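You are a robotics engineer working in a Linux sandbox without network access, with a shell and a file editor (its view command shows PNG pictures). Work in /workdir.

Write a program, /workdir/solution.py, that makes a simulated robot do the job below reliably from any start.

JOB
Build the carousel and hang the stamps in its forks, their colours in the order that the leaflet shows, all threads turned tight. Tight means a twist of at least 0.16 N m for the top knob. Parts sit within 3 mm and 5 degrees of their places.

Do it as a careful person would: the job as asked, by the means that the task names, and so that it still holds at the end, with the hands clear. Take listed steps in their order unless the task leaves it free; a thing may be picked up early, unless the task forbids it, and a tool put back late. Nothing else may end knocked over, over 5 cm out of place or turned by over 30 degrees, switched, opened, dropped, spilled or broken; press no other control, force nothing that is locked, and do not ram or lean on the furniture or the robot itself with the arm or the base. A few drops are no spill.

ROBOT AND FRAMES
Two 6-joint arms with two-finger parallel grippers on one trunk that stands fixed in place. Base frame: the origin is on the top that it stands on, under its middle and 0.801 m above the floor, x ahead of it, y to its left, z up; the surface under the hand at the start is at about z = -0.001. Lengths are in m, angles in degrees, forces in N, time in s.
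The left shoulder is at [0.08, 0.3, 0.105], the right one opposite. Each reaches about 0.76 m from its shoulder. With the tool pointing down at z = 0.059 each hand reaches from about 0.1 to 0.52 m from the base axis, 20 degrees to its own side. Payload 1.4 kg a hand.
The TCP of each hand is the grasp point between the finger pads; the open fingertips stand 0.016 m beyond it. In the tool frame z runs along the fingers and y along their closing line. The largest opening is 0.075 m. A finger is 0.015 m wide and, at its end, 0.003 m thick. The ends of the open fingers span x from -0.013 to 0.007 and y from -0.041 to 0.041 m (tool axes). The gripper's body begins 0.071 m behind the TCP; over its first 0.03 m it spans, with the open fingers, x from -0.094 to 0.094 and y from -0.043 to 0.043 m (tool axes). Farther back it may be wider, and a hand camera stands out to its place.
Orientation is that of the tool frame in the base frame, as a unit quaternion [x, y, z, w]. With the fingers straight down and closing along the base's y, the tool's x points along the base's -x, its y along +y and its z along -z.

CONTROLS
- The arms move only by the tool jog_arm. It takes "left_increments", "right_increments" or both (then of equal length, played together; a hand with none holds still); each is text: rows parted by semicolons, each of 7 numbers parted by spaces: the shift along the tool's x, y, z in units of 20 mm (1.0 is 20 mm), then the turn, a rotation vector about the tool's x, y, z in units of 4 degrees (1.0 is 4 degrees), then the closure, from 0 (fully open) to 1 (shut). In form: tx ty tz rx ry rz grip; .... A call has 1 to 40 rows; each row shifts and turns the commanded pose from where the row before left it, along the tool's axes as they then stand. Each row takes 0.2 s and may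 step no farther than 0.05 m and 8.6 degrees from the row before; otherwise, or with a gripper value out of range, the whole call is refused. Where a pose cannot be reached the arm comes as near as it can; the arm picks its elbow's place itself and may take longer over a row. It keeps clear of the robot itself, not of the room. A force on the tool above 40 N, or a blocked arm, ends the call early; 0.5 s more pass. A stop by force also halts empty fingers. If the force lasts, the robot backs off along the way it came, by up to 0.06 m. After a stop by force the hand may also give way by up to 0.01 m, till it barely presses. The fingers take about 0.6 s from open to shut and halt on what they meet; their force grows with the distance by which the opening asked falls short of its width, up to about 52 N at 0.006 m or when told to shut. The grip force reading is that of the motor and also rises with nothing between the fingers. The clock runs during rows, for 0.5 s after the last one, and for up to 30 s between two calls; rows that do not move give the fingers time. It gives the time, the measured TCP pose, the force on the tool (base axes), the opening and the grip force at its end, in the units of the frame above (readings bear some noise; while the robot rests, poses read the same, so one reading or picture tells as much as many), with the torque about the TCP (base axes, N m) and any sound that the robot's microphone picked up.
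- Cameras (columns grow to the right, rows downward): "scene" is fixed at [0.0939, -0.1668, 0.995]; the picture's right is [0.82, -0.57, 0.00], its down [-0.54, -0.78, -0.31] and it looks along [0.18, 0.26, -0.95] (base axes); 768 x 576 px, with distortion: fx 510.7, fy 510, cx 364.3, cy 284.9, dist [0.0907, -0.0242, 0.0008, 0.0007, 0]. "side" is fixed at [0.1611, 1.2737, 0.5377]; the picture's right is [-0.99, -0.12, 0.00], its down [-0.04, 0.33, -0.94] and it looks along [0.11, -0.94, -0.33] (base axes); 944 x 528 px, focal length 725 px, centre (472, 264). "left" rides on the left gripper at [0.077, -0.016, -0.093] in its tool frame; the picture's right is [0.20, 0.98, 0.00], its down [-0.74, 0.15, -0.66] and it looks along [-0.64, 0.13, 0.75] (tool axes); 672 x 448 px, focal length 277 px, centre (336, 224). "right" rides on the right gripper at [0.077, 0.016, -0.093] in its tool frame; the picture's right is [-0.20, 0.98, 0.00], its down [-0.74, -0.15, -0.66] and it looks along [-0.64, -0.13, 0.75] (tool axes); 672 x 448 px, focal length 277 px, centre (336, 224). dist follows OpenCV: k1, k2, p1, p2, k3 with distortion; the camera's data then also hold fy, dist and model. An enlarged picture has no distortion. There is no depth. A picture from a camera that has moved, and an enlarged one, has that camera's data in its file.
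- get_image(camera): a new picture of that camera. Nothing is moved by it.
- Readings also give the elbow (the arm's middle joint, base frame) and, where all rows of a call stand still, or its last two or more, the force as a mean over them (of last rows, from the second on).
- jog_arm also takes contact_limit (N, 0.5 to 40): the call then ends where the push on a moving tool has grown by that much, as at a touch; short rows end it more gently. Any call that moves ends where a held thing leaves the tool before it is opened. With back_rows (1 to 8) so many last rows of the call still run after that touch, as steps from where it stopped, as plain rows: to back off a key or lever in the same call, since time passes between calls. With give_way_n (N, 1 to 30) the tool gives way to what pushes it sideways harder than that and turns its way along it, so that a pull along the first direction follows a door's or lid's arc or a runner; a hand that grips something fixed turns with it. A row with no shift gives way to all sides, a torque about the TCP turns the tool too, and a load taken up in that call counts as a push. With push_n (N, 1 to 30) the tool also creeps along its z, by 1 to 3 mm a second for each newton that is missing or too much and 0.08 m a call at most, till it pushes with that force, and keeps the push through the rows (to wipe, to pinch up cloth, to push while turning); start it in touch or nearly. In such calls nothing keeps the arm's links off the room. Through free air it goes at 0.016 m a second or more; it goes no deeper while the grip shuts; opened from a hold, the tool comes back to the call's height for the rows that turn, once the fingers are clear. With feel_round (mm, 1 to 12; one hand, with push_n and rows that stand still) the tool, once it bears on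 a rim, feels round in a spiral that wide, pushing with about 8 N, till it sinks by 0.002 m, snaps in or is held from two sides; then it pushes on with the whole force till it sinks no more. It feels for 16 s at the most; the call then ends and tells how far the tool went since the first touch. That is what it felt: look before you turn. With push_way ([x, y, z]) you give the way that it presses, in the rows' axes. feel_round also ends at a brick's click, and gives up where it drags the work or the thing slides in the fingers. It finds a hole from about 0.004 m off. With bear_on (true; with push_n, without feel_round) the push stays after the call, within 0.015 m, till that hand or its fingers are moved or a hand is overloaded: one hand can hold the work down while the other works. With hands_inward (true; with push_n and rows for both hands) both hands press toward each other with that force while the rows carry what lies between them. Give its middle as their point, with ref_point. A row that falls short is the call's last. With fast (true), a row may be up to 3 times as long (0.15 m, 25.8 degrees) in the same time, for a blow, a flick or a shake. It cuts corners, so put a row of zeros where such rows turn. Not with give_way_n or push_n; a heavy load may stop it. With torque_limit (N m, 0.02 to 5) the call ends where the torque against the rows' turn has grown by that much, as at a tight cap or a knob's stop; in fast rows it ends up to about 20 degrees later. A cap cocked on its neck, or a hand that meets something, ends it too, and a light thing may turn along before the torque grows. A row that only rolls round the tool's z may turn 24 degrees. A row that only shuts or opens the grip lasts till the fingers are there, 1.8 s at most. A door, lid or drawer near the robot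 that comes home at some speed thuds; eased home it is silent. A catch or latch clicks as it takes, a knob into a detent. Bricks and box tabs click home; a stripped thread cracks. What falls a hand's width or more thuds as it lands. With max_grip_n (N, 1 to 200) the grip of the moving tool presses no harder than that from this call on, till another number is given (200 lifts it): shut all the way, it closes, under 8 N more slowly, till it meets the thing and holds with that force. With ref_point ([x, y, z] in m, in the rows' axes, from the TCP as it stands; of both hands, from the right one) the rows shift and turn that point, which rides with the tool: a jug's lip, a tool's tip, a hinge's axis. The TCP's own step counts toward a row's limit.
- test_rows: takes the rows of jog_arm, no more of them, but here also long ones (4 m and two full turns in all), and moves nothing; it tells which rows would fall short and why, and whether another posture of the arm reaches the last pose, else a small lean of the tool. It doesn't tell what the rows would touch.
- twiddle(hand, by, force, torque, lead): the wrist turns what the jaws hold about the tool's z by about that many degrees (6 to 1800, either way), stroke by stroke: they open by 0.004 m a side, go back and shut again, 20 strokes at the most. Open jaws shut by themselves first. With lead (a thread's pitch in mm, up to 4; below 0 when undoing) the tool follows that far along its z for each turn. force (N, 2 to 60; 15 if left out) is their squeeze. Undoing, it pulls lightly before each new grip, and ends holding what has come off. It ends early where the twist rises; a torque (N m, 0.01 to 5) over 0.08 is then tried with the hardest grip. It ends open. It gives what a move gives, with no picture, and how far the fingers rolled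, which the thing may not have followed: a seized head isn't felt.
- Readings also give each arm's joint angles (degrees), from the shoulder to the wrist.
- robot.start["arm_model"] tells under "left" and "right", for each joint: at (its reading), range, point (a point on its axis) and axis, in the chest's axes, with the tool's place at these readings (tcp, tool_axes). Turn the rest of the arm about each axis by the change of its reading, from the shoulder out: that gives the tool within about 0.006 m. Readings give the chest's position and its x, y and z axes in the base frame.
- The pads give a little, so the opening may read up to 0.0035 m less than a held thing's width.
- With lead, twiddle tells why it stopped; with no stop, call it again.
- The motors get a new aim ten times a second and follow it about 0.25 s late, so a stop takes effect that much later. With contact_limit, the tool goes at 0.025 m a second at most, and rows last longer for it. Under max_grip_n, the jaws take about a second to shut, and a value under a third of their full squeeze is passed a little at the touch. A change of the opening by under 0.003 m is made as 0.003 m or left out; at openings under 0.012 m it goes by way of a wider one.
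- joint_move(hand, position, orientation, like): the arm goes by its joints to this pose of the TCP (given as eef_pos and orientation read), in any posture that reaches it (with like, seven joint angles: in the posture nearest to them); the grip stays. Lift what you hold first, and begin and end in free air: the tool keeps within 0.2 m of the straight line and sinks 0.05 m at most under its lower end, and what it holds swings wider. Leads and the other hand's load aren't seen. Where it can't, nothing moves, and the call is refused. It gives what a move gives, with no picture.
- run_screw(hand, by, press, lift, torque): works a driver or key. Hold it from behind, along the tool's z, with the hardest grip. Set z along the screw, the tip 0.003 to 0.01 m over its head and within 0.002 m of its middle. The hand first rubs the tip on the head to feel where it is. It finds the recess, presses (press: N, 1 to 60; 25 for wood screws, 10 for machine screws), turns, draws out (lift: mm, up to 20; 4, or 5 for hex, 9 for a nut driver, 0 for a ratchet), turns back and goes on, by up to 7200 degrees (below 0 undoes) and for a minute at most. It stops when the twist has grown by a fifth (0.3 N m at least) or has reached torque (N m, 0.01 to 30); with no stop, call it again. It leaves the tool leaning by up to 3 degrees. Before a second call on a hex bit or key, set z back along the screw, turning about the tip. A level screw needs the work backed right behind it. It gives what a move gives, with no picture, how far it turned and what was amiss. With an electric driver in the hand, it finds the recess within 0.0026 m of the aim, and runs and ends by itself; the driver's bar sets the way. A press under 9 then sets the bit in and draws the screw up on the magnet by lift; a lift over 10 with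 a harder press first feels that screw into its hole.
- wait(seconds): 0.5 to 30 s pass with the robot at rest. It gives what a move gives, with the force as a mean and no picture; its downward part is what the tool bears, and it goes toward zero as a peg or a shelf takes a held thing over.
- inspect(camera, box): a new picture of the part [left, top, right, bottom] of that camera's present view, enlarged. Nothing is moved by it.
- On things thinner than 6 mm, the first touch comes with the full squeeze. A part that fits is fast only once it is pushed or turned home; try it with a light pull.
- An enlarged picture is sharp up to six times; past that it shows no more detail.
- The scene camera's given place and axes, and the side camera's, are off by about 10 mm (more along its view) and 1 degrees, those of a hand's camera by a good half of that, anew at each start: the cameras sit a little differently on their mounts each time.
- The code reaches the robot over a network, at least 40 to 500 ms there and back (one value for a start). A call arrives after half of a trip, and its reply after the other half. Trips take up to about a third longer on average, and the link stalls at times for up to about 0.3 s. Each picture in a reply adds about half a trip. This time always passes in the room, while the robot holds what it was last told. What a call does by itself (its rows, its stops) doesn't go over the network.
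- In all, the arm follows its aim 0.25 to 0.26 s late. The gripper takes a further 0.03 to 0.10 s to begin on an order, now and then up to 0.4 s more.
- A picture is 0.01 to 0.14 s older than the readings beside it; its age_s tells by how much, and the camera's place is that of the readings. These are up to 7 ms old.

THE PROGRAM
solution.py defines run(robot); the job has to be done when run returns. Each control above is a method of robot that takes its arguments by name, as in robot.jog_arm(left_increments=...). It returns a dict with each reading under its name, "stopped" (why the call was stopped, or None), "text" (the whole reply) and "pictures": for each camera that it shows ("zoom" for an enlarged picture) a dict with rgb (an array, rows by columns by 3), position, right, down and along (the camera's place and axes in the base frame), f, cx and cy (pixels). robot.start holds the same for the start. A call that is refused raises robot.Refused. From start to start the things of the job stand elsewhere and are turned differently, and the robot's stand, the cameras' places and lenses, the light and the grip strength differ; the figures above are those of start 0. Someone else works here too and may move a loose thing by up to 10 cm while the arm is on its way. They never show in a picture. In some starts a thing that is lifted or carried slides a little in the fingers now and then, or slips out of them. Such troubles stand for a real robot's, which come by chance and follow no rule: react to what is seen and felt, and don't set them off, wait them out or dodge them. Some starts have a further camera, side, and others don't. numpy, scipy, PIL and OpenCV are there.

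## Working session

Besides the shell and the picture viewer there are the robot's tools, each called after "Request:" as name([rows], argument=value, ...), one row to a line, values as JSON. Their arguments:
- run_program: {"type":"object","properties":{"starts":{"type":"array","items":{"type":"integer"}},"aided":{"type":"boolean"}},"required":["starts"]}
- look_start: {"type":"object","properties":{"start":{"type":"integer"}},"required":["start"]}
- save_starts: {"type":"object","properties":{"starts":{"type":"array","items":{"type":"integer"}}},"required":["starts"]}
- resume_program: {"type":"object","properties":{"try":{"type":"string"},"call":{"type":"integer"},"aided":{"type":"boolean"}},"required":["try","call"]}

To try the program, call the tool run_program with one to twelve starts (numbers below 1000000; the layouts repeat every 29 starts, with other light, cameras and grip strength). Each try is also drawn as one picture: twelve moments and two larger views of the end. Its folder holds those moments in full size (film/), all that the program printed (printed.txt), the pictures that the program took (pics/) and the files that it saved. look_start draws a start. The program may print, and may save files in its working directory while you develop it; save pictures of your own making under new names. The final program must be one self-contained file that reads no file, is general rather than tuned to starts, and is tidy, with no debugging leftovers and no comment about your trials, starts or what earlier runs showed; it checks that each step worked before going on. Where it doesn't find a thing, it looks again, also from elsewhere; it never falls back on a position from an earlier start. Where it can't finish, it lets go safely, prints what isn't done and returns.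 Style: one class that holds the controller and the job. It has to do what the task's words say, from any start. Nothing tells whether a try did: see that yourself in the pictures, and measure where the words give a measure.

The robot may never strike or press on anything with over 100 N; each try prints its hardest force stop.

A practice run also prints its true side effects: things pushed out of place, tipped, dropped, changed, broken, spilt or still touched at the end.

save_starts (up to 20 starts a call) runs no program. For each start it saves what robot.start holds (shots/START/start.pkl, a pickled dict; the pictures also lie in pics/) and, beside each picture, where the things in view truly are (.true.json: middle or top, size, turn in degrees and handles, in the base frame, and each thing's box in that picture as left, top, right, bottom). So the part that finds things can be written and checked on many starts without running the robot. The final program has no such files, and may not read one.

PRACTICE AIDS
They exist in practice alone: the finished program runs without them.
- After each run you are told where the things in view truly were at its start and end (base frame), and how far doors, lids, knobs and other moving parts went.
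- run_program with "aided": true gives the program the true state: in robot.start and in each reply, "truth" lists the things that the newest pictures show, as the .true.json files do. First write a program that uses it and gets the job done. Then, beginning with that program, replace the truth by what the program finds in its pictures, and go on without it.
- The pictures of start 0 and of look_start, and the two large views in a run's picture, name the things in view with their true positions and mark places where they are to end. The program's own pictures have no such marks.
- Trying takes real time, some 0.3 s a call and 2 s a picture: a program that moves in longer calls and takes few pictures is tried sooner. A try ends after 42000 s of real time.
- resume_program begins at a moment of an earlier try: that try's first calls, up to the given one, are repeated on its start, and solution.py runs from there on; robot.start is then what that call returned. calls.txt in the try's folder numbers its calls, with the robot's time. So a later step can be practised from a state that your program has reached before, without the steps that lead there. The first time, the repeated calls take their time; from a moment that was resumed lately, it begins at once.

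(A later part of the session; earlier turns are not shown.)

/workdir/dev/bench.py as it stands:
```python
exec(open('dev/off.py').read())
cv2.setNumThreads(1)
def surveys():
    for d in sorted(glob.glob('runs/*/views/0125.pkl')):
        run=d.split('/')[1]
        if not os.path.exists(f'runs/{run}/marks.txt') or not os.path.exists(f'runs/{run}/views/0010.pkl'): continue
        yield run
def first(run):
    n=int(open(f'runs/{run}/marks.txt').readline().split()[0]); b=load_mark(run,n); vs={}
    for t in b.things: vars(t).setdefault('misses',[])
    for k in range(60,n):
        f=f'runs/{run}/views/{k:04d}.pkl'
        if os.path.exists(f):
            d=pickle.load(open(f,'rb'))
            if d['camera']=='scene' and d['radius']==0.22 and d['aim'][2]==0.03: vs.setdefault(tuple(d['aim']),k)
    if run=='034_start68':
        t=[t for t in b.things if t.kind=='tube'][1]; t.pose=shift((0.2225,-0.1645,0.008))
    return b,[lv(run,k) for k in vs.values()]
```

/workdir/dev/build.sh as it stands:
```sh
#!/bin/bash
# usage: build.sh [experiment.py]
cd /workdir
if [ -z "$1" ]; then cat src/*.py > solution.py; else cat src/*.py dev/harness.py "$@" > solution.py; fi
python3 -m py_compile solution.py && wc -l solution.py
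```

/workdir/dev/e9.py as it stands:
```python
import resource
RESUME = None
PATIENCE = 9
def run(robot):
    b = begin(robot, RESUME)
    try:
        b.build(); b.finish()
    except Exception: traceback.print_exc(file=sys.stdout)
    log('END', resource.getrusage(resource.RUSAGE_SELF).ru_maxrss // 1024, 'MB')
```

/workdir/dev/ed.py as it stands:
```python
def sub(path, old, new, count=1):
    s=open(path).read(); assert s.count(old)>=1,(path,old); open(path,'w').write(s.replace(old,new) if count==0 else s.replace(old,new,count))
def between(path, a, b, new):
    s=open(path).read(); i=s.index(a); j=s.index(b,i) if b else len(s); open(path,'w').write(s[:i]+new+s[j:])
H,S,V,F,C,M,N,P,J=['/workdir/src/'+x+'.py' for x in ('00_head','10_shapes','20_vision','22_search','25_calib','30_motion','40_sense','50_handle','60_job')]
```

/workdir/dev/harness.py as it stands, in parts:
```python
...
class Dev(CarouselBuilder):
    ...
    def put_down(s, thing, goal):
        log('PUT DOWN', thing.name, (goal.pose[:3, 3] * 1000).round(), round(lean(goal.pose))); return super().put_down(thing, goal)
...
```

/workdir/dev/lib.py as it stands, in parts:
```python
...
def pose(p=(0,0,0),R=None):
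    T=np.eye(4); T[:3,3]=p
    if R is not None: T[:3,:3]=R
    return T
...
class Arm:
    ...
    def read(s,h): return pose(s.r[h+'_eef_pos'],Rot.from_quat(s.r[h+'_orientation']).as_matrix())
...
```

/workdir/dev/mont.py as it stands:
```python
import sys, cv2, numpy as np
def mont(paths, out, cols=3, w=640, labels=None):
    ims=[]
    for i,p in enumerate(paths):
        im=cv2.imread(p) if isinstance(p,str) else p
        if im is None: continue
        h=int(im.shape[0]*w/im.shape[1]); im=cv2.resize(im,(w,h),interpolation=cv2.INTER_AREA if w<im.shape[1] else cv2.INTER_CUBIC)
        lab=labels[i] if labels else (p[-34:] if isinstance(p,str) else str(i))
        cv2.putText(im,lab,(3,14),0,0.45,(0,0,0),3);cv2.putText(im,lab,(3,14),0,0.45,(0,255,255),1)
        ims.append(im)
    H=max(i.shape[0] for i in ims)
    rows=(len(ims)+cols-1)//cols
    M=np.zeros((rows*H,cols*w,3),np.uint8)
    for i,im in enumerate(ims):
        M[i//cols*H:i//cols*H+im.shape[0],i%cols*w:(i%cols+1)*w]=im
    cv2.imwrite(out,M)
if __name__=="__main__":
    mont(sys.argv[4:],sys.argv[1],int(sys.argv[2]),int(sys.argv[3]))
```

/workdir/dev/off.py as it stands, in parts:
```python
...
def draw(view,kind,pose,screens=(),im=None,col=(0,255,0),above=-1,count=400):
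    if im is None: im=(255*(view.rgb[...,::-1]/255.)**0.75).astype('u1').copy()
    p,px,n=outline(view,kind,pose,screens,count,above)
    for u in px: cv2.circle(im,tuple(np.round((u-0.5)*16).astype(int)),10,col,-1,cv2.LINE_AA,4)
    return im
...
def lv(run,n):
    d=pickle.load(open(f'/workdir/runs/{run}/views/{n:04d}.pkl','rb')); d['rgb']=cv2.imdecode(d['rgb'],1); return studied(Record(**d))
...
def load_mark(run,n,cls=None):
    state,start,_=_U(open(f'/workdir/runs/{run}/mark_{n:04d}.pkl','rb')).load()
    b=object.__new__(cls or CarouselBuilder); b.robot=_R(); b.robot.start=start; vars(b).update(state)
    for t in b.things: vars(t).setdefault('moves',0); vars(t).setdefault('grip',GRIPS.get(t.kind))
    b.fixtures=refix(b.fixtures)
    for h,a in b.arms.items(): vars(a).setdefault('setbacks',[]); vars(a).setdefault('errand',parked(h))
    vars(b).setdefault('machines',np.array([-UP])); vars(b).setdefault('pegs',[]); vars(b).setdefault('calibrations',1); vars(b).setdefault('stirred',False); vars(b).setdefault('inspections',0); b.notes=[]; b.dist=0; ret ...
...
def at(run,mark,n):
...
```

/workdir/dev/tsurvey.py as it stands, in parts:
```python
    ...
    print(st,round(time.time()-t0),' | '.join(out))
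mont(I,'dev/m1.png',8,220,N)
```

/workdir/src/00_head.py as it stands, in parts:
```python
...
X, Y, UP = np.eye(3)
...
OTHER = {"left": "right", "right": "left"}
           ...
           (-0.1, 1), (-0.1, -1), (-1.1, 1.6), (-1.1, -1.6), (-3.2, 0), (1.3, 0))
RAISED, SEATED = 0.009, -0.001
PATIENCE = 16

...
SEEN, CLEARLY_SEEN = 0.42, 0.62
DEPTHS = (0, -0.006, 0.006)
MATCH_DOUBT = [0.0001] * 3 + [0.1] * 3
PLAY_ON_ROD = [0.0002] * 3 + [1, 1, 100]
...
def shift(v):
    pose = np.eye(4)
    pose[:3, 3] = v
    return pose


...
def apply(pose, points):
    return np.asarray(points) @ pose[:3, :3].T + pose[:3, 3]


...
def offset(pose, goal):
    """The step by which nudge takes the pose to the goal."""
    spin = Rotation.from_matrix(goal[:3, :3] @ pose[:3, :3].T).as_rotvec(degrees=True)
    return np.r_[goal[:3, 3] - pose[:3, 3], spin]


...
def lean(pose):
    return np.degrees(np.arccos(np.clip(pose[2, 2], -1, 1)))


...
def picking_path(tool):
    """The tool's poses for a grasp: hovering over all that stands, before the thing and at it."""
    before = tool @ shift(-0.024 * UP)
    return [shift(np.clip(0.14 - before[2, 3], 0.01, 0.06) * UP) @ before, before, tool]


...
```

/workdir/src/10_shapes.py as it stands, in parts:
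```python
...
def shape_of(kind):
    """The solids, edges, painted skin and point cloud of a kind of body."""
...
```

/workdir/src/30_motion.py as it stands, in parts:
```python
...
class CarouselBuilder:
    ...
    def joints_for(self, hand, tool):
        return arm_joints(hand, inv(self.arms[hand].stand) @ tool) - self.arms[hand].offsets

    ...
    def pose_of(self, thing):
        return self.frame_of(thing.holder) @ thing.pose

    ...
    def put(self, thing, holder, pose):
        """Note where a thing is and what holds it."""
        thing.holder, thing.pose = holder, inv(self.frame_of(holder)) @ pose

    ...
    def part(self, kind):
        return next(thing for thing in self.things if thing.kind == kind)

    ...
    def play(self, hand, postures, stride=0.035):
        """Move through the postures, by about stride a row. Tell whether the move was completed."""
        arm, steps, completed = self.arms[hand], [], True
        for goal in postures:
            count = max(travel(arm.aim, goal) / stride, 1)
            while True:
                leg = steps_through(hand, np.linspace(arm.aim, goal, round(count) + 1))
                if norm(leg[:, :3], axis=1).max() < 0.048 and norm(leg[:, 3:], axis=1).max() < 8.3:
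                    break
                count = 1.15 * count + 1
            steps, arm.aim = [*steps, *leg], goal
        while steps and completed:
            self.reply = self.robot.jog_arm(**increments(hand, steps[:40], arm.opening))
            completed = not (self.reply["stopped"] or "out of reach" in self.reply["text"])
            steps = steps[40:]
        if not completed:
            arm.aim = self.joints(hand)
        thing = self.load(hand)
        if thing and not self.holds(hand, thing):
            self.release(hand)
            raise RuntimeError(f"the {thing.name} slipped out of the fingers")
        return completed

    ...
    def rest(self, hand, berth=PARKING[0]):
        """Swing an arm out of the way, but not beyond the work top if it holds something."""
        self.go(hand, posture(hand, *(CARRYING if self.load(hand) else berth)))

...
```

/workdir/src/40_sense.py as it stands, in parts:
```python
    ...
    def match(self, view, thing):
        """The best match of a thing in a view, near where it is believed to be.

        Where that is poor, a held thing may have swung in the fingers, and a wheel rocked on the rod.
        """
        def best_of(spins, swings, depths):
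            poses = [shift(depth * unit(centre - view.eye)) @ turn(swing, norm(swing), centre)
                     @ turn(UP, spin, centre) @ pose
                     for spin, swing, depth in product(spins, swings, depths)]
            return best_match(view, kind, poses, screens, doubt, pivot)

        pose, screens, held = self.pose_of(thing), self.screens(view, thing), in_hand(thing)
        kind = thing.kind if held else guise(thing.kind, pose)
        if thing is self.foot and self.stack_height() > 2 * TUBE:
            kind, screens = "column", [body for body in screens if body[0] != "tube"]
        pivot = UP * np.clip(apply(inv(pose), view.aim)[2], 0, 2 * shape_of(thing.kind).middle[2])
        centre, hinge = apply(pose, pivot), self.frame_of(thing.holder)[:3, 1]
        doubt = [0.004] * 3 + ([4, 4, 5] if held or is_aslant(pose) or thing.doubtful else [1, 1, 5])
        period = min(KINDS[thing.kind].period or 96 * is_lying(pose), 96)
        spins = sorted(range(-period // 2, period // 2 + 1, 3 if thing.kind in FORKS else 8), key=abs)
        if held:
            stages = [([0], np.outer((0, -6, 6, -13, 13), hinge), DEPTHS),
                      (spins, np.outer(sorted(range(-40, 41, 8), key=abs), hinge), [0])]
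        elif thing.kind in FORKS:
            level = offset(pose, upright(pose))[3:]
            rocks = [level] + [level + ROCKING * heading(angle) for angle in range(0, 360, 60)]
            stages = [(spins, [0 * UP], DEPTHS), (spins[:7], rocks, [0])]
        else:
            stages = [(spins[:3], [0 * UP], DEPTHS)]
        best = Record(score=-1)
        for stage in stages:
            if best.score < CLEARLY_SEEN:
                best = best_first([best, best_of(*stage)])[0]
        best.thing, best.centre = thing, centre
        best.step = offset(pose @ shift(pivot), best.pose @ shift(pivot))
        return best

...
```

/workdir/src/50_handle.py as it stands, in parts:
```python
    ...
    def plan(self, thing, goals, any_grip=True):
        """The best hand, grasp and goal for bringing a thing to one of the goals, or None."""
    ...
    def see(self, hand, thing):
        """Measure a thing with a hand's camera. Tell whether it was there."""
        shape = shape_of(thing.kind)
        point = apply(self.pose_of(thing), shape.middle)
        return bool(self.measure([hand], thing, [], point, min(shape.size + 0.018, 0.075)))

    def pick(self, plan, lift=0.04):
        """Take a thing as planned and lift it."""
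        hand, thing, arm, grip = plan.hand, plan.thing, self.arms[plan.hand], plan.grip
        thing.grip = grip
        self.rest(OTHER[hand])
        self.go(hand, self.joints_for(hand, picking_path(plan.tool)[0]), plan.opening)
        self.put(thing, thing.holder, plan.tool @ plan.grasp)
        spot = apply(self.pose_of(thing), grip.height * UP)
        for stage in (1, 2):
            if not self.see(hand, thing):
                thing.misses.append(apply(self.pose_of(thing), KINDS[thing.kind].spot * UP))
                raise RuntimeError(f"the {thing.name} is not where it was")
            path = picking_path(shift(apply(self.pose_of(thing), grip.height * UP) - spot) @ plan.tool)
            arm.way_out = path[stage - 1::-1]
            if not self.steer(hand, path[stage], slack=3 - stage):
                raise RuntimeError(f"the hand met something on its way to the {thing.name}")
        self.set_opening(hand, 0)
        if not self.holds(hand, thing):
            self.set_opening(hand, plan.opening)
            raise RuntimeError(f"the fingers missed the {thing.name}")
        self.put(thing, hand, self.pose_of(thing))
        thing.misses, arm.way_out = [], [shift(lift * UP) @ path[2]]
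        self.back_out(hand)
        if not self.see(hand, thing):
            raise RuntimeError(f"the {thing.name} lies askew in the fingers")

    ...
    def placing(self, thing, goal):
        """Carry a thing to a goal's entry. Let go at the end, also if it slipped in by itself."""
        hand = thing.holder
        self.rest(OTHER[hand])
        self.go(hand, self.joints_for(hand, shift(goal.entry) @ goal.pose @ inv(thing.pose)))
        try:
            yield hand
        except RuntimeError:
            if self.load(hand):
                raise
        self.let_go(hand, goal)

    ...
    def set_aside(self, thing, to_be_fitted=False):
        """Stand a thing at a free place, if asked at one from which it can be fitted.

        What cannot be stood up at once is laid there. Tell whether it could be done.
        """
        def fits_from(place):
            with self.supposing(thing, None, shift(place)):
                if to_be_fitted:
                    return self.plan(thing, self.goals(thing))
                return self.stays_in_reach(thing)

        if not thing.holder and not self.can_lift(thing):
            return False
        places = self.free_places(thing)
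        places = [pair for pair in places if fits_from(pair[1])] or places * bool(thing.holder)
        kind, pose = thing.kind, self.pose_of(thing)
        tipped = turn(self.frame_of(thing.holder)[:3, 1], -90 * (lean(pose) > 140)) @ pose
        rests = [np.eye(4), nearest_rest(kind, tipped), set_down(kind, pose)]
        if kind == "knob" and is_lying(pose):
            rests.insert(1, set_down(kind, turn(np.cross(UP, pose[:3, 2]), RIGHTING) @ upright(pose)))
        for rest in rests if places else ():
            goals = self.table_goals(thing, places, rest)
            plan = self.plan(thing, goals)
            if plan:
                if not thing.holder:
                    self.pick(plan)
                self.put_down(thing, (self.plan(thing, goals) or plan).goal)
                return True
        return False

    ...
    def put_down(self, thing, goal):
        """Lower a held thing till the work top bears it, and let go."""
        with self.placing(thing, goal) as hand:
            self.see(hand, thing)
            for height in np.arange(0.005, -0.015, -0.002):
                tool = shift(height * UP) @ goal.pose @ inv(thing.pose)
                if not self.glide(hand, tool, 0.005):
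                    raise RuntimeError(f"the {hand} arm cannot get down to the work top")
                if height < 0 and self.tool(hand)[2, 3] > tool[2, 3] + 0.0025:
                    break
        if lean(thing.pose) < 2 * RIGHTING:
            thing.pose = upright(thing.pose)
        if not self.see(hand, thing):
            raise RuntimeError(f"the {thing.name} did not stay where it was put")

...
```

```bash
cd /workdir && for d in runs/03[4-9]* runs/04*; do f=$d/log.txt; [ -f $f ] || f=$d/printed.txt; echo "${d#runs/}: $(grep -h 'Looking again' $f | sed 's/Looking again: the //; s/ out of the fingers//; s/ is not where it was/ moved/; s/hand met something on its way to the/met@/; s/ did not stay where it was put/ fell/' | tr '\n' ' ' | cut -c1-230)"; done; cat src/20_vision.py | sed -n 95,197p
```

```text
034_start58: tube slipped. fingers missed the tube. tube moved. fingers missed the tube. tube lies askew in the fingers. small wheel slipped. white stamp slipped. 
034_start59: large wheel slipped. blue stamp slipped. yellow stamp slipped. small wheel slipped. small wheel sticks on the rod. 
034_start63: knob slipped. tube slipped. tube slipped. tube moved. fingers missed the tube. met@ tube. 
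034_start67: tube slipped. tube moved. tube moved. tube moved. tube moved. blue stamp slipped. teal stamp slipped. teal stamp fell. green stamp slipped. green stamp cannot be brought to its place. green stamp cannot be brought to its place. gr
034_start68: tube moved. tube moved. met@ tube. tube moved. black stamp slipped. fingers missed the tube. fingers missed the tube. tube moved. tube moved. met@ tube. tube moved. met@ tube. fingers missed the tube. fingers missed the tube. met@
035_start64: large wheel slipped. large wheel moved. large wheel moved. Looking again: a large wheel is nowhere to be seen. 
035_start66: tube lies askew in the fingers. tube slipped. orange stamp slipped. tube slipped. small wheel moved. white stamp moved. met@ white stamp. met@ white stamp. met@ white stamp. met@ white stamp. white stamp slipped. 
035_start68: tube slipped. large wheel slipped. white stamp slipped. 
035_start70: large wheel slipped. large wheel sticks on the rod. yellow stamp slipped. orange stamp slipped. white stamp slipped. 
035_start92: orange stamp slipped. red stamp slipped. tube did not go over the rod. purple stamp slipped. purple stamp fell. teal stamp slipped. 
036_start100: large wheel moved. large wheel moved. Looking again: a large wheel is nowhere to be seen. large wheel moved. Looking again: a large wheel is nowhere to be seen. met@ large wheel. large wheel moved. 
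036_start88: 
036_start90: tube did not go over the rod. met@ small wheel. met@ small wheel. 
036_start94: 
037_start100: cameras do not agree. large wheel is not in its place. large wheel is not in its place. green stamp is not seen at the large wheel. green stamp is not seen at the large wheel. green stamp is not seen at the large wheel. green stam
037_start119: 
037_start63: 
037_start95: 
037_start99: 
038_start100: 
039_start100: 
040_start100: white stamp has turned in the fingers. 
040_start101: 
040_start91: 
040_start93: 
040_start96: right arm cannot reach. tube moved. tube moved. tube moved. tube moved. tube moved. tube moved. 
041_start100: 
042_start100: 
044_start121: 
044_start87: large wheel sticks on the rod. large wheel sticks on the rod. small wheel sticks on the rod. small wheel slipped. 
044_start96: 
044_start97: large wheel did not go over the rod. small wheel slipped. 
044_start98: large wheel did not go over the rod. 
045_start116: 
045_start122: teal stamp fell. teal stamp moved. 
045_start123: teal stamp moved. 
045_start124: met@ tube. met@ tube. 
045_start125: 
046_start15: 
046_start16: 
046_start17: 
046_start18: large wheel slipped. large wheel moved. large wheel moved. 
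046_start19: met@ tube. 
047_start20: 
047_start21: large wheel slipped. 
047_start22: tube slipped. 
047_start23: teal stamp slipped. 
047_start24: teal stamp slipped. teal stamp fell. met@ teal stamp. met@ teal stamp. 
048_start18: black stamp lies askew in the fingers. black stamp fell. 
048_start21: 
048_start22: 
048_start23: large wheel did not go over the rod. small wheel sticks on the rod. right arm cannot get down to the work top. knob fell. 
048_start24: 
    pixels = project(view, points)
    runs = project(view, apply(pose, edges[:, 0] + edges[:, 1])) - pixels
    seen = np.flatnonzero(in_frame(view, pixels))
    if len(seen):
        seen = seen[spread_over(norm(runs[seen], axis=1), count)]
    for body, margin in [((kind, pose), -0.12 * MM)] + [(body, 0.8 * MM) for body in screens]:
        seen = seen[~hidden(points[seen], view.eye, *body, margin)]
    return points[seen], pixels[seen], unit(runs[seen, ::-1] * (1, -1))


def best_shift(edges, pixels, normals, parallax, reach):
    """The shift, of reach pixels at most, that lays an outline best on the edges, and its score."""
    steps = np.arange(-int(reach / edges.cell), int(reach / edges.cell) + 1)
    way = np.round(np.arctan2(normals[:, 1], normals[:, 0]) * DIRECTIONS / np.pi).astype(int)
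    places = (pixels.T[..., None] - 0.5) / edges.cell + np.outer(parallax, steps)
    cells = np.round(places).astype(int) + 1
    rows = np.clip(cells[1], 0, edges.coarse.shape[1] - 1)
    columns = np.clip(cells[0], 0, edges.coarse.shape[2] - 1)
    scores = edges.coarse[way[:, None, None] % DIRECTIONS, rows[:, :, None], columns[:, None]].mean(0)
    scores *= 1 - 0.1 * (steps[:, None] ** 2 + steps ** 2) / (steps[-1] + 1) ** 2
    row, column = np.unravel_index(scores.argmax(), scores.shape)
    return edges.cell * steps[[column, row]], scores.max()


def nearest_edges(edges, pixels, normals, tolerance):
    """How far along each normal the likeliest edge lies, and how clear it is."""
    steps = np.arange(-int(2.5 * tolerance) - 2, int(2.5 * tolerance) + 3)
    tensor = sample(edges.tensor, pixels[:, None] + normals[:, None] * steps[:, None])
    contrast = edge_contrast(np.moveaxis(tensor, 2, 0), np.arctan2(normals[:, 1:], normals[:, :1]))
    before, here, after = contrast[:, :-2], contrast[:, 1:-1], contrast[:, 2:]
    peaks = here * ((here > before) & (here >= after))
    merit = edge_weight(peaks) * peaks ** 0.3 * np.exp(-0.5 * (steps[1:-1] / tolerance) ** 2)
    best = np.arange(len(pixels)), merit.argmax(1)
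    fraction = (after - before)[best] / (2 * (2 * here - before - after)[best] + 1e-9)
    return steps[1:-1][best[1]] + np.clip(fraction, -0.5, 0.5), edge_weight(peaks[best])


def rough_match(view, kind, pose, screens, reach, above=-1):
    """The pose shifted across the line of sight onto the picture's edges, after its score."""
    points, pixels, normals = outline(view, kind, pose, screens, 130, above)
    if len(points) < 12:
        return 0, pose
    depths = (points - view.eye) @ view.pose[:3, 2]
    metres, parallax = depths.mean() / view.f, depths.mean() / depths
    moved, score = best_shift(edge_maps(view, kind), pixels, normals, parallax, reach / metres)
    return score, shift(view.pose[:3, :2] @ moved * metres) @ pose


def fine_match(view, kind, pose, screens, doubt, pivot, above=-1):
    """Fit a body's pose to the edges.

    The pose may change by about the six values of doubt, turning about the body's point pivot.
    The result holds the pose, the share of the outline that was found, and the weight (inverse
    covariance) of what the picture tells about the pose at the pivot.
    """
    first = frame = pose @ shift(pivot)
    prior = np.diag(1 / np.square(doubt))
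    for width in np.maximum((1.5, 1.2, 0.8, 0.6, 0.4, 0.3, 0.3), 0.6 * (kind == "sheen")):
        points, pixels, normals = outline(view, kind, pose, screens, 300, above)
        if len(points) < 25:
            return Record(view=view, pose=pose, score=0, weight=np.zeros((6, 6)))
        local = (points - view.eye) @ view.pose[:3, :3]
        scale = view.f / local[:, 2].mean()
        tolerance = max(width * MM * scale, 3 * width)
        gaps, clear = nearest_edges(edge_maps(view, kind), pixels, normals, tolerance)
        pull = np.c_[normals, -(normals * local[:, :2]).sum(1) / local[:, 2]]
        pull = (pull * view.f / local[:, 2:]) @ view.pose[:3, :3].T
        slopes = np.c_[pull, np.radians(np.cross(points - frame[:3, 3], pull))]
        trust = clear / (1 + (gaps / tolerance) ** 2) ** 2
        weight = slopes.T @ (slopes * trust[:, None]) * 60 / len(points) / tolerance ** 2
        wish = slopes.T @ (trust * gaps) * 60 / len(points) / tolerance ** 2
        frame = nudge(frame, np.linalg.solve(weight + prior, wish + prior @ offset(frame, first)))
        pose = frame @ shift(-pivot)
    score = np.mean(clear * np.exp(-0.5 * (gaps / tolerance) ** 2))
    girth = np.sqrt(np.mean(((pixels - pixels.mean(0)) * normals).sum(1) ** 2)) / scale
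    deeper = np.r_[(points.mean(0) - view.eye) * EDGE_DOUBT / max(girth, MM), 0, 0, 0]
    weight = weight - np.outer(weight @ deeper, weight @ deeper) / (1 + deeper @ weight @ deeper)
    return Record(view=view, pose=pose, score=score, weight=weight)


def best_first(matches):
    return sorted(matches, key=lambda match: -match.score)


def shaken(view, kind, match, screens, doubt, pivot):
    """The best of a match and of those fitted anew from small shifts in its unsure directions."""
    rng, prior = np.random.default_rng(0), np.diag(1 / np.square(doubt))
    for _ in range(12):
        step = rng.multivariate_normal(np.zeros(6), inv(match.weight / 40 + prior))
        guess = nudge(match.pose @ shift(pivot), step) @ shift(-pivot)
        match = best_first([match, fine_match(view, kind, guess, screens, doubt, pivot)])[0]
    return match


def best_match(view, kind, poses, screens, doubt, pivot):
    """The best match that is reached from the first of the poses or from near one of them."""
    def merit(match):
        return match.score - (norm(apply(match.pose, pivot) - apply(poses[0], pivot)) / 0.06) ** 2

    guesses = [rough_match(view, kind, pose, screens, 0.011) for pose in poses]
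    starts = poses[:1] + [guess for _, guess in sorted(guesses, key=lambda pair: -pair[0])[:4]]
    match = max((fine_match(view, kind, start, screens, doubt, pivot) for start in starts), key=merit)
    return shaken(view, kind, match, screens, doubt, pivot) if kind in FORKS else match
```

```bash
cd /workdir && python3 - <<'EOF'
import re,glob,numpy as np
for d in sorted(glob.glob('runs/048*')+glob.glob('runs/045*')+glob.glob('runs/044*')):
    picks=[(int(re.match(r'\[(\d+)',l)[1]),l.split('PICK ')[1].split(' cost')[0]) for l in open(d+'/log.txt') if 'PICK' in l]
    M=[]
    for l in open(d+'/match.txt'):
        m=re.match(r'(\d+) (left|right) ([a-z ]+) (\S+) \[(.*)\]',l)
        if m: M.append((int(m[1]),m[2],m[3],float(m[4]),np.array(m[5].split(),float)))
    out=[]
    for k,(n,s) in enumerate(picks):
        name,hand=s.rsplit(' ',1); end=picks[k+1][0] if k+1<len(picks) else 1e9
        ms=[m for m in M if n<m[0]<=end and m[1]==hand and m[2]==name]
        for j in (2,3):
            if len(ms)>j and (np.linalg.norm(ms[j][4][:3])>3.5 or np.linalg.norm(ms[j][4][3:])>7): out.append(f'#{k}{name[:7]}/{j}:{ms[j][4][:3].round().astype(int).tolist()}r{np.linalg.norm(ms[j][4][3:]):.0f}'.replace(' ',''))
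    print(d[5:],' '.join(out))
EOF
```

```text
044_start121 
044_start87 #0foot/2:[4,-2,-2]r6 #15smallw/2:[0,-1,0]r7
044_start96 #17pinkst/3:[2,-2,-2]r2
044_start97 
044_start98 
045_start116 #3bluest/2:[3,0,-1]r4 #3bluest/3:[-3,3,1]r4 #15whites/2:[3,1,-1]r2
045_start122 #4largew/2:[1,-1,0]r8
045_start123 
045_start124 #1tube/2:[2,-10,-2]r25
045_start125 
048_start18 #1blacks/2:[-3,10,2]r42 #1blacks/3:[4,0,10]r41 #8bluest/2:[5,-1,-1]r3 #22pinkst/3:[-3,1,1]r2
048_start21 #0foot/2:[2,-2,2]r2
048_start22 #2redsta/3:[-2,3,2]r2 #9bluest/2:[0,2,-10]r5 #15whites/2:[-2,4,-1]r2
048_start23 #12tube/2:[1,1,-6]r1 #14knob/2:[-2,0,3]r38
048_start24 #1tealst/3:[1,-6,-1]r13 #21purple/2:[3,1,-2]r2
```

```bash
cd /workdir && cat > /tmp/e.py <<'EOF'
exec(open('dev/ed.py').read())
sub(N, """        Where that is poor, a held thing may have swung in the fingers, and a wheel rocked on the rod.
""", """        Where that is poor, a held thing may have slid or swung in the fingers, a wheel may have
        rocked on the rod, and the loose knob may stand on its other end.
""")
sub(N, """            stages = [([0], np.outer((0, -6, 6, -13, 13), hinge), DEPTHS),
                      (spins, np.outer(sorted(range(-40, 41, 8), key=abs), hinge), [0])]
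""", """            swings = np.outer(sorted(range(-42, 43, 7), key=abs), hinge)
            stages = [([0], swings[:5], DEPTHS), ([0], swings, SLIDES), (spins, swings, [0])]
""")
sub(N, """            stages = [(spins[:3], [0 * UP], DEPTHS)]
""", """            stages = [(spins[:3], [0 * UP], DEPTHS)]
        if thing.kind == "knob" and not thing.holder:
            stages.append(([0], [180 * pose[:3, 0]], DEPTHS))
""")
sub(H, "DEPTHS = (0, -0.006, 0.006)\n", "DEPTHS, SLIDES = (0, -0.006, 0.006), (0.006, 0.012, 0.018)\n")
sub(P, '''        """Take a thing as planned and lift it."""
''', '''        """Take a thing as planned and lift it, unless it turns out to stand on its other end."""
''')
sub(P, """            path = picking_path(shift(apply(self.pose_of(thing), grip.height * UP) - spot) @ plan.tool)
""", """            if lean(inv(plan.tool @ plan.grasp) @ self.pose_of(thing)) > 90:
                return
            path = picking_path(shift(apply(self.pose_of(thing), grip.height * UP) - spot) @ plan.tool)
""")
sub(P, """                self.put_down(thing, (self.plan(thing, goals) or plan).goal)
""", """                if thing.holder:
                    self.put_down(thing, (self.plan(thing, goals) or plan).goal)
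""")
EOF
python3 /tmp/e.py; cat dev/fake.py; cat dev/res.sh; grep -n "" runs/048_start23/marks.txt | awk '$1+0>0' | sed -n 25,45p | tr '\n' ' '; head -6 runs/048_start18/marks.txt
```

```text
exec(open('/workdir/dev/bench.py').read())
import json,traceback
def truth_of(st):
    out=[]
    for cam in ('scene','left','right','side'):
        for f in glob.glob(f'/workdir/shots/{st}/pics/*{cam}.true.json'):
            t=json.load(open(f))
            for x in (t if isinstance(t,list) else t.get('things',t)):
                if 'centre' in x and not any(x['centre']==y['centre'] for y in out): x.setdefault('tilt',0); x.setdefault('yaw',0); out.append(x)
    return out
CAPS=np.array([[2,13,-2,-85,34,-67,19],[-1,-21,-6,-86,-33,-60,16],[-45,-39,-90,-17,30,-82,32],[71,7,-118,96,22,-98,8],[-44,0,-100,-44,0,-190,35],[57,-362,24,58,-227,15,49],[67,-303,16,60,-300,102,61],[15,17,6,-57,-3,222,26],[7,-16,7,-6,3,68,39]],float)
def sdcap(p,c):
    a,b,r=c[:3],c[3:6],c[6]; t=np.clip(((p-a)@(b-a))/((b-a)@(b-a)),0,1); return norm(p-a-t[...,None]*(b-a),axis=-1)-r
class FR:
    class Refused(Exception): pass
class Fake(CarouselBuilder):
    verbose=False
    def __init__(s,st):
        r=FR(); r.start=pickle.load(open(f'/workdir/shots/{st}/start.pkl','rb')); super().__init__(r)
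    def joints(s,h): return s.arms[h].aim if h in s.arms else posture(h,70,*WAYPOINTS[0])
    def width(s,h): return s.load(h).grip.width if s.load(h) else s.arms[h].opening
    def holds(s,h,t): return True
    def play(s,h,postures,stride=0.035,**k):
        for p in postures:
            if joint_margin(p)<0: s.note('!range')
            s.dist+=travel(s.arms[h].aim,p); s.arms[h].aim=np.array(p)
        return True
    def measure(s,cams,thing,parts,*a): return [t for t in [thing]+parts if t]
    def take_stock(s): s.park(); s.unchecked=sorted(s.known(),key=lambda t:not is_lying(t.pose)); s.note(f'FOOT{(s.foot.pose[:2,3]*1000).round()}')
    def confirm_on_rod(s,c,t): t.doubtful=False
    def test(s,h,P):
        if len(P)>2: return ''
        T=arm_frames('right',np.array(P[-1]))[0][-1]; G,B=CAPS[:5],CAPS[5:]
        Q=np.linspace(G[:,:3],G[:,3:6],6,axis=1)@T[:3,:3].T+T[:3,3]*1000
        return 'no clear posture' if min((sdcap(Q,b).min(-1)-G[:,6]).min() for b in B)<3 else ''
    def look(s,cam,point,radius):
        v=view_of(s.robot.start['pictures']['scene'],s.camera_pose('scene')); v.distance=1.0; v.aim=point; v.radius=radius; v.tones=np.zeros(v.rgb.shape,np.float32)+tones_of(WOOD); return v
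    def screw_down(s):
        h,t,f=s.best_stroke(); s.note(f'screw:{h[0]}{t}/{f[0]-f[-1]:.0f}'); s.rest(OTHER[h]); s.go(h,s.joints_for(h,s.at_knob(f[0],t,0.03))); s.glide(h,s.at_knob(f[0],t)); s.glide(h,s.at_knob(f[0],t,0.03)); s.tight=True; s.put_on_rod(s.part('knob'),s.stack_height())
    def note(s,x):
        s.notes.append(x)
        if s.verbose: print(x)
    def pick(s,p,*a):
        b=p.goal.pose@inv(p.grasp)
        s.note((f'~{p.goal.spin}' if a else '')+('' if p.grip.spread==SPREAD and p.grip.height==GRIPS[p.thing.kind].height else f'*{p.grip.height*1000:.0f}*')+f'{p.thing.name.split()[0][:3]}:{p.hand[0]}{p.cost:.0f}'+(f'[{wrap(bearing(p.tool[:3,1])-90):.0f}>{wrap(bearing(b[:3,1])-90):.0f}/{180-lean(b):.0f}]' if s.verbose or lean(s.pose_of(p.thing))>30 else ''))
        super().pick(p,*a)
    def set_aside(s,t,f=False):
        r=super().set_aside(t,f)
        if r: s.note(f'ASIDE{(s.pose_of(t)[:2,3]*1000).round()}{lean(t.pose):.0f}')
        if r: t.pose=shift(-apply(t.pose,shape_of(t.kind).cloud)[:,2].min()*UP)@t.pose
        return r
def make(st):
    R=[r for r in sorted(glob.glob('/workdir/runs/*_start*')) if int(r.split('start')[1])%29==st and int(r.split('/')[-1][:3])>=18 and glob.glob(r+'/mark_0[01]*.pkl') and '034_start68' not in r and '036_start100' not in r]
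    if R:
        b=load_mark(R[-1].split('/')[-1],int(open(R[-1]+'/marks.txt').read().split()[0]),Fake); b.notes.append('real')
        if R[-1].split('/')[-1] in surveys(): b.note_pegs(first(R[-1].split('/')[-1])[1]); b.notes.append('pegs')
        for h in SIDE: b.arms[h].aim=parked(h)
        for t in b.loose(): t.pose=shift(max(-apply(t.pose,shape_of(t.kind).cloud)[:,2].min(),0)*UP)@t.pose
        return b
    b=Fake(st); b.notes=[]; b.dist=0; tr=truth_of(st); names=list(STAMP_PAINTS); si=0
    z0=next(t for t in tr if t['name']=='carousel foot')['foot_top_z'][0]
    b.order={'large wheel':names[:6],'small wheel':names[6:]}; b.floor,b.caution=PEGS,0
    for t in tr:
        k=kind_of_truth(t)
        if not k: continue
        p={'tube':'steel','knob':'black'}.get(k,'bottle green')
        if 'stamp' in k: p=names[si]; si+=1
        th=b.foot if k=='foot' else b.new_thing(k,p)
        th.pose=shift(-z0*UP)@truth_pose(t)
        if k=='foot': th.pose=shift(th.pose[:3,3])
        if t['tilt']>20: lay(th,t['centre'],t['yaw'],0)
    yaw=bearing(b.part('large wheel').pose[:3,3]-b.part('small wheel').pose[:3,3])-90
    Mv=shift(b.foot.pose[:3,3])@turn(UP,np.clip(yaw,-10,10)+8)@shift((-0.373,-0.0999,0))
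    FIX=load_mark("034_start58",150).fixtures; b.fixtures=FIX[:4]+[p@inv(Mv) for p in FIX[4:]]
    if not any(t.kind=='knob' for t in b.things): b.new_thing('knob','black').pose=shift((0.2,0.2,0))
    return b
def lay(th,c,yaw,i):
    r=turn(UP,yaw)@turn(*KINDS[th.kind].falls[i]); sh=shape_of(th.kind)
    th.pose=shift(np.r_[np.array(c[:2])-apply(r,sh.middle)[:2],-apply(r,sh.cloud)[:,2].min()])@r
def drive(b,until=None):
    b.unchecked=sorted(b.known(),key=lambda t:not is_lying(t.pose))
    for _ in range(70):
        try:
            if (until and until(b)) or not b.act(): return True
        except RuntimeError as e: b.note(f'ERR({e})'); return False
        if sum(n.startswith('ASIDE') for n in b.notes)>4: return False
    return False
if __name__=='__main__' and sys.argv[0].endswith('fake.py'):
    for st in map(int,sys.argv[1:]):
        t0=time.time(); b=make(st); ok=drive(b); print(st,len(b.things),ok,f'{time.time()-t0:.0f}s',' '.join(b.notes),flush=True)
def why(b,hand,joints,obstacles,opening=None,load=None):
    frames=b.frames(hand,joints)
    if opening is None: opening=GRIPS[load.kind].width if load else b.arms[hand].opening
    balls=gripper_balls(hand,opening)
    if load:
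        pts=apply(load.pose,shape_of(load.kind).cloud[::7]); balls=np.vstack([balls,np.c_[pts,np.zeros(len(pts))]])
    near,far=link_balls(frames); loc=np.vstack([far*0,balls]); balls=np.vstack([far,moved_balls(frames[-1],balls)]); c,r=balls[:,:3],balls[:,3]
    own=(cdist(c,near[:,:3])-near[:,3]).min(1)-0.005; own[:len(far)]=1
    D=dict(own=own,things=obstacles.tree.query(c)[0],arm=(cdist(c,obstacles.balls[:,:3])-obstacles.balls[:,3]).min(1)-0.01,fix=distance_to(b.fixtures,c),floor=c[:,2]-np.where(r>0,*obstacles.floors))
    return {k:(round(1000*(v-r).min()),int((v-r).argmin()),(loc[(v-r).argmin(),:3]*1000).round().tolist()) for k,v in D.items() if (v-r).min()<0.025}
def whypick(b,t,n=3,gi=0):
    print(t.name,(apply(b.pose_of(t),GRIPS[t.kind].height*UP)*1000).round(),'axis',round(bearing(b.pose_of(t)[:3,2])),'foot',(b.foot.pose[:2,3]*1000).round())
    for hand in SIDE:
        o=b.obstacles(hand,[t],True); R=[]
        for c,op,tool,g in grasps_for(t.kind,b.pose_of(t),grips_for(t.kind,b.pose_of(t))[gi]):
            J=[b.joints_for(hand,p) for p in picking_path(tool)]
            m=min(map(joint_margin,J))
            if m<0: continue
            gaps=[b.clearance(hand,j,o,op) for j in J]
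            R.append((min(min(gaps)*1000,m*1.0),wrap(bearing(tool[:3,1])-90),tool,m,gaps,J))
        for r in sorted(R,key=lambda r:-r[0])[:n]:
            k=int(np.argmin(r[4])); tool=r[2]
            print('  ',hand,'facing %.0f tilt %.0f margin %.0f'%(r[1],np.degrees(np.arcsin(-tool[2,0])),r[3]),(np.array(r[4])*1000).round(),r[5][k].round(),why(b,hand,r[5][k],o,GRIPS[t.kind].width+SPREAD))

def whyplace(b,t,n=12):
    hand=t.holder; R=[]
    for g in b.goals(t):
        tool=g.pose@inv(t.pose); P=[tool,shift(g.entry)@tool,withdrawn(tool,*g.exit)]; J=[b.joints_for(hand,p) for p in P]; m=min(map(joint_margin,J))
        ob=obliqueness(tool,g.entry)
        if m<-5 or ob==np.inf: continue
        body=g.wheel if g.spin else b.foot
        with b.supposing(body,body.holder,b.pose_of(body)@turn(UP,g.spin)): o=b.obstacles(hand,[t],True)
        rel=GRIPS[t.kind].width+RELEASE; L=(None,t,None)
        gaps=[b.clearance(hand,j,o,rel,l) for j,l in zip(J,L)]; k=int(np.argmin(gaps))
        R.append('  spin %d facing %.0f tilt %.0f margin %.0f obl %.1f'%(g.spin,wrap(bearing(tool[:3,1])-90),180-lean(tool),m,ob)+f' {(np.array(gaps)*1000).round()} {J[k].round()} {why(b,hand,J[k],o,rel,L[k])}')
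    print('\n'.join(R[:n]))
#!/bin/bash
# usage: res.sh run mark "stop lambda"
cd /workdir; sed "s|^RESUME = None|RESUME = '$1/mark_$(printf %04d $2).pkl'\nSTOP = ${3:-None}|" dev/e9.py > /tmp/e9r.py
[ -n "$3" ] && sed -i 's/b.build(); b.finish()/b.take_stock0 = b.take_stock; b.take_stock = lambda: STOP(b) or b.take_stock0(); globals().update(MARKS=False); b.build()/' /tmp/e9r.py
dev/build.sh /tmp/e9r.py
25:1253 1253 26:1269 1269 27:1370 1370 28:1403 1403 29:1608 1608 30:1653 1653 31:1671 1671 32:1691 1691 33:1869 1869 34:1887 1887 35:1906 1906 36:1921 1921 37:1938 1938 38:1962 1962 39:1972 1972 40:1990 1990 41:2009 2009 42:2020 2020 43:2036 2036 44:2075 2075 45:2095 2095 155 0155
324 0324
391 0391
467 0467
531 0531
595 0595
```

```bash
cd /workdir && grep -n "^def \|^class " dev/bench.py dev/lib.py | head -30; sed -n '/^def load_mark/,/^def /p' dev/bench.py dev/lib.py | head -30
```

```text
dev/bench.py:3:def surveys():
dev/bench.py:8:def first(run):
dev/lib.py:6:def unit(v): v=np.asarray(v,float); return v/np.linalg.norm(v,axis=-1,keepdims=True)
dev/lib.py:7:def pose(p=(0,0,0),R=None):
dev/lib.py:11:def inv(T): return pose(-T[:3,:3].T@T[:3,3],T[:3,:3].T)
dev/lib.py:12:def turn(axis,deg): return Rot.from_rotvec(unit(axis)*np.radians(deg)).as_matrix()
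dev/lib.py:13:def app(T,P): return np.asarray(P)@T[:3,:3].T+T[:3,3]
dev/lib.py:15:def tool(p,head,tilt=0,roll=0):
dev/lib.py:17:def ik(h,T):
dev/lib.py:36:class Arm:
dev/lib.py:76:def fk(h,q):
dev/lib.py:81:def swing(a,h,T,**k):
dev/lib.py:85:def polar(h,az,r,z,tilt,dh=0,roll=0):
dev/lib.py:87:def azim(h,p): return np.degrees(np.arctan2(p[1]-0.3*SIDE[h],p[0]-0.06))
dev/lib.py:89:def quiet(): sys.stdout=open('log.txt','w',buffering=1)
dev/lib.py:90:def camT(p):
dev/lib.py:93:def lookpose(h,target,dist,head,tilt,roll=0):
```

```bash
cd /workdir; diff -r dev/src_046 src | head -50; head -3 dev/bench.py; cat dev/off.py | head -50
```

```text
diff -r dev/src_046/00_head.py src/00_head.py
110c110
< DEPTHS = (0, -0.006, 0.006)
---
> DEPTHS, SLIDES = (0, -0.006, 0.006), (0.006, 0.012, 0.018)
diff -r dev/src_046/40_sense.py src/40_sense.py
104c104,105
<         Where that is poor, a held thing may have swung in the fingers, and a wheel rocked on the rod.
---
>         Where that is poor, a held thing may have slid or swung in the fingers, a wheel may have
>         rocked on the rod, and the loose knob may stand on its other end.
122,123c123,124
<             stages = [([0], np.outer((0, -6, 6, -13, 13), hinge), DEPTHS),
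<                       (spins, np.outer(sorted(range(-40, 41, 8), key=abs), hinge), [0])]
---
>             swings = np.outer(sorted(range(-42, 43, 7), key=abs), hinge)
>             stages = [([0], swings[:5], DEPTHS), ([0], swings, SLIDES), (spins, swings, [0])]
129a131,132
>         if thing.kind == "knob" and not thing.holder:
>             stages.append(([0], [180 * pose[:3, 0]], DEPTHS))
diff -r dev/src_046/50_handle.py src/50_handle.py
101c101
<         """Take a thing as planned and lift it."""
---
>         """Take a thing as planned and lift it, unless it turns out to stand on its other end."""
111a112,113
>             if lean(inv(plan.tool @ plan.grasp) @ self.pose_of(thing)) > 90:
>                 return
491c493,494
<                 self.put_down(thing, (self.plan(thing, goals) or plan).goal)
---
>                 if thing.holder:
>                     self.put_down(thing, (self.plan(thing, goals) or plan).goal)
exec(open('dev/off.py').read())
cv2.setNumThreads(1)
def surveys():
import sys,pickle,time,glob,os
os.environ['OPENBLAS_NUM_THREADS']='1'
sys.path.insert(0,'/workdir/dev')
for _f in sorted(glob.glob('/workdir/src/*.py')): pass
exec(compile(''.join(open(_f).read() for _f in sorted(glob.glob('/workdir/src/*.py'))),'src','exec'))
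from mont import mont
np.set_printoptions(suppress=True,precision=2,linewidth=170)
def draw(view,kind,pose,screens=(),im=None,col=(0,255,0),above=-1,count=400):
    if im is None: im=(255*(view.rgb[...,::-1]/255.)**0.75).astype('u1').copy()
    p,px,n=outline(view,kind,pose,screens,count,above)
    for u in px: cv2.circle(im,tuple(np.round((u-0.5)*16).astype(int)),10,col,-1,cv2.LINE_AA,4)
    return im
def crop(im,px,pad=20,asp=1.0):
    lo=px.min(0)-pad;hi=px.max(0)+pad;c=(lo+hi)/2;h=max((hi-lo)[1],(hi-lo)[0]/asp)
    return cv2.getRectSubPix(im,(int(h*asp),int(h)),(float(c[0]),float(c[1])))
def readpose(r,h):
    T=shift(r[h+'_eef_pos']);T[:3,:3]=Rotation.from_quat(r[h+'_orientation']).as_matrix(); return T
def kind_of_truth(t):
    return {'carousel foot':'foot','spacer tube':'tube','top knob':'knob','large wheel':'large wheel','small wheel':'small wheel'}.get(t['name']) or (('large stamp' if sorted(t['size'])[1]>0.034 else 'small stamp') if t['name']=='office stamp' else None)
def truth_pose(t): return shift([*t['centre'][:2],t['foot_top_z'][0]])@turn(UP,t['yaw'])
def lv(run,n):
    d=pickle.load(open(f'/workdir/runs/{run}/views/{n:04d}.pkl','rb')); d['rgb']=cv2.imdecode(d['rgb'],1); return studied(Record(**d))
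U6=np.array([1000,1000,1000,1,1,1])
class _R:
    class Refused(Exception): pass
class _U(pickle.Unpickler):
    def find_class(s,m,n):
        try: return super().find_class(m,n)
        except Exception: return _R.Refused
def load_mark(run,n,cls=None):
    state,start,_=_U(open(f'/workdir/runs/{run}/mark_{n:04d}.pkl','rb')).load()
    b=object.__new__(cls or CarouselBuilder); b.robot=_R(); b.robot.start=start; vars(b).update(state)
    for t in b.things: vars(t).setdefault('moves',0); vars(t).setdefault('grip',GRIPS.get(t.kind))
    b.fixtures=refix(b.fixtures)
    for h,a in b.arms.items(): vars(a).setdefault('setbacks',[]); vars(a).setdefault('errand',parked(h))
    vars(b).setdefault('machines',np.array([-UP])); vars(b).setdefault('pegs',[]); vars(b).setdefault('calibrations',1); vars(b).setdefault('stirred',False); vars(b).setdefault('inspections',0); b.notes=[]; b.dist=0; return b
import re
def at(run,mark,n):
    b=load_mark(run,mark); 
    for l in open(f'runs/{run}/replies.txt'):
        if int(l.split()[0])>n: break
        if 'left_eef_pos' in l: last=l
    for h in SIDE:
        for k in ('_eef_pos','_orientation','_width'): b.reply[h+k]=eval(re.search(h+k+r': (\[.*?\]|[\d.]+)',last)[1])
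    return b

from scipy.spatial import HalfspaceIntersection
from scipy.optimize import linprog
def corners(pl):
    r=linprog([0,0,0,-1],A_ub=np.c_[pl[:,:3],np.ones(len(pl))],b_ub=-pl[:,3],bounds=[(None,None)]*4); return HalfspaceIntersection(pl,r.x[:3]).intersections
```

```bash
cd /workdir && cat > /tmp/t.py <<'EOF'
exec(open('dev/bench.py').read())
ims=[]
def go(b,run,mark,n,hand,t):
    b.reply=at(run,mark,n).reply; v=lv(run,n); b.look=lambda *a: v
    t0=time.time(); sc=b.match(v,t).score; ok=b.see(hand,t)
    print(n,ok,round(sc,2),'lean',round(lean(b.pose_of(t))),apply(b.pose_of(t),shape_of(t.kind).middle)*1000,round(time.time()-t0,1))
    ims.append(draw(v,t.kind,b.pose_of(t))[::-1,::-1].copy())
r='048_start23'; b=load_mark(r,1403); k=b.part('knob'); print(lean(k.pose))
go(b,r,1403,1577,'right',k); go(b,r,1403,1579,'right',k)
r='048_start18'; b=load_mark(r,324); k=next(t for t in b.things if t.name=='black stamp')
go(b,r,324,357,'left',k); go(b,r,324,359,'left',k)
b.reply=at(r,324,361).reply; b.put(k,'left',b.pose_of(k))
go(b,r,324,363,'left',k); go(b,r,324,422,'left',k)
mont(ims,'dev/m1.png',3,480)
EOF
python3 /tmp/t.py; dev/FT 048_start18 left 358 363
```

```text
175.70162319616145
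1577 True 0.83 lean 2 [163.8  -43.56  14.94] 0.4
1579 True 0.82 lean 0 [164.26 -43.94  14.87] 0.1
357 True 0.74 lean 87 [219.08 441.03  10.51] 0.1
359 True 0.77 lean 87 [219.37 442.18  11.  ] 0.1
363 True 0.75 lean 51 [217.2  451.18  29.81] 0.3
422 True 0.7 lean 36 [228.75 476.09  87.34] 0.1
358 t259.2 [0.2002, 0.4766, 0.0339] F[-0.7, -1.6, 2.4] T[-0.07, 0.05, 0.01] w0.0402 [-70.3, 18.3, 0.0, 114.2, 68.0, 74.2, 40.4]
360 t260.8 [0.2053, 0.4675, 0.014] F[-0.6, 0.6, 1.5] T[-0.02, 0.04, -0.07] w0.0402 [-68.9, 19.7, 0.0, 117.8, 63.1, 73.5, 41.4]
361 t261.8 [0.205, 0.4669, 0.014] F[0.1, 0.4, 1.7] T[0.02, 0.05, -0.05] w0.0222 [-69.1, 19.7, 0.0, 118.1, 62.9, 73.2, 41.3]
362 t263.8 [0.2069, 0.4682, 0.0514] F[-0.2, 2.3, -3.6] T[0.06, 0.0, -0.05] w0.0226 [-68.8, 15.6, 0.0, 113.6, 71.1, 73.1, 41.5]
```

View /workdir/dev/m1.png

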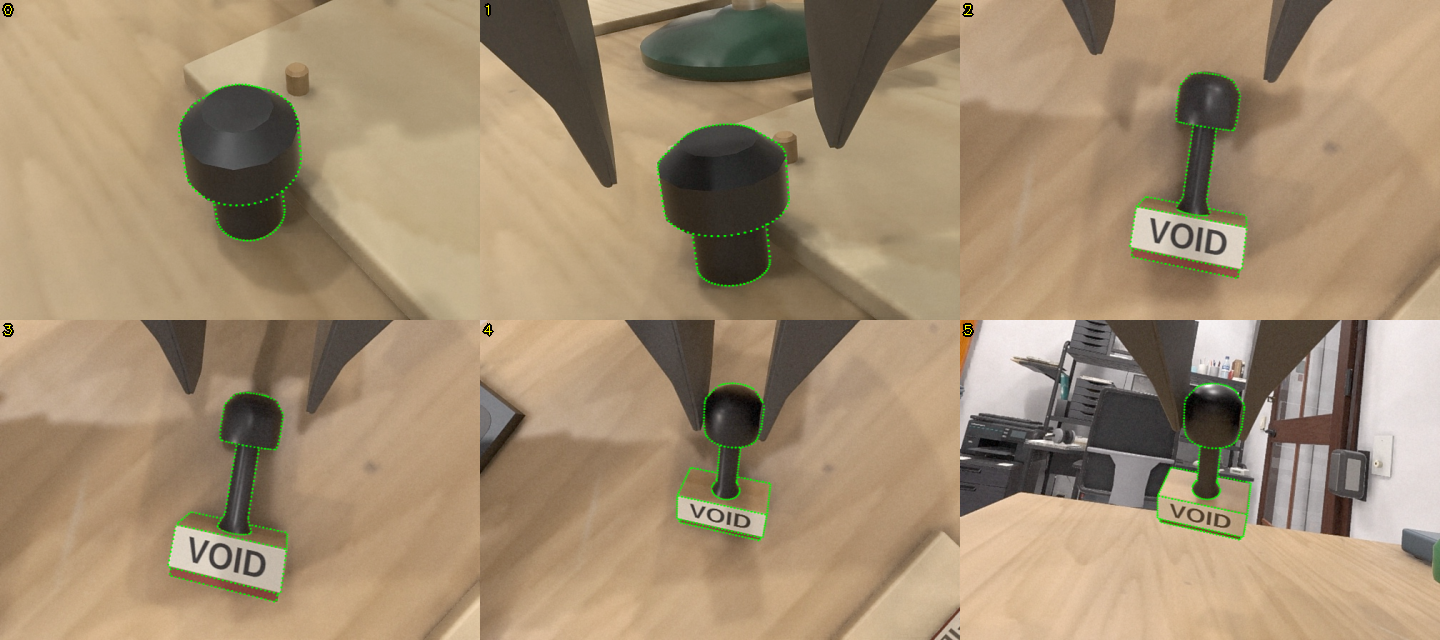

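```bash
cd /workdir && cat > /tmp/e.py <<'EOF'
exec(open('dev/ed.py').read())
sub(P, """                if thing.holder:
                    self.put_down(thing, (self.plan(thing, goals) or plan).goal)
""", """                    plan = thing.holder and self.plan(thing, goals)
                if plan:
                    self.put_down(thing, plan.goal)
""")
sub(P, """        hand = thing.holder
        self.rest(OTHER[hand])
        self.go(hand, self.joints_for(hand, shift(goal.entry) @ goal.pose @ inv(thing.pose)))
""", """        hand, grasp = thing.holder, thing.pose
        self.rest(OTHER[hand])
        self.go(hand, self.joints_for(hand, shift(goal.entry) @ goal.pose @ inv(grasp)))
        self.see(hand, thing)
        if norm(offset(grasp, thing.pose) / GRASP_PLAY) > 1 and not self.plan(thing, [goal]):
            raise RuntimeError(f"the {thing.name} has shifted in the fingers")
""")
sub(P, """            self.see(hand, thing)
            for height in np.arange(0.005""", """            for height in np.arange(0.005""")
sub(H, "RAISED, SEATED = 0.009, -0.001\n", "GRASP_PLAY = [0.006] * 3 + [6] * 3\nRAISED, SEATED = 0.009, -0.001\n")
EOF
python3 /tmp/e.py; awk 'length>104 {print FILENAME": "FNR": "length}' src/*.py; dev/build.sh dev/e9.py
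```

```text
2669 solution.py
```

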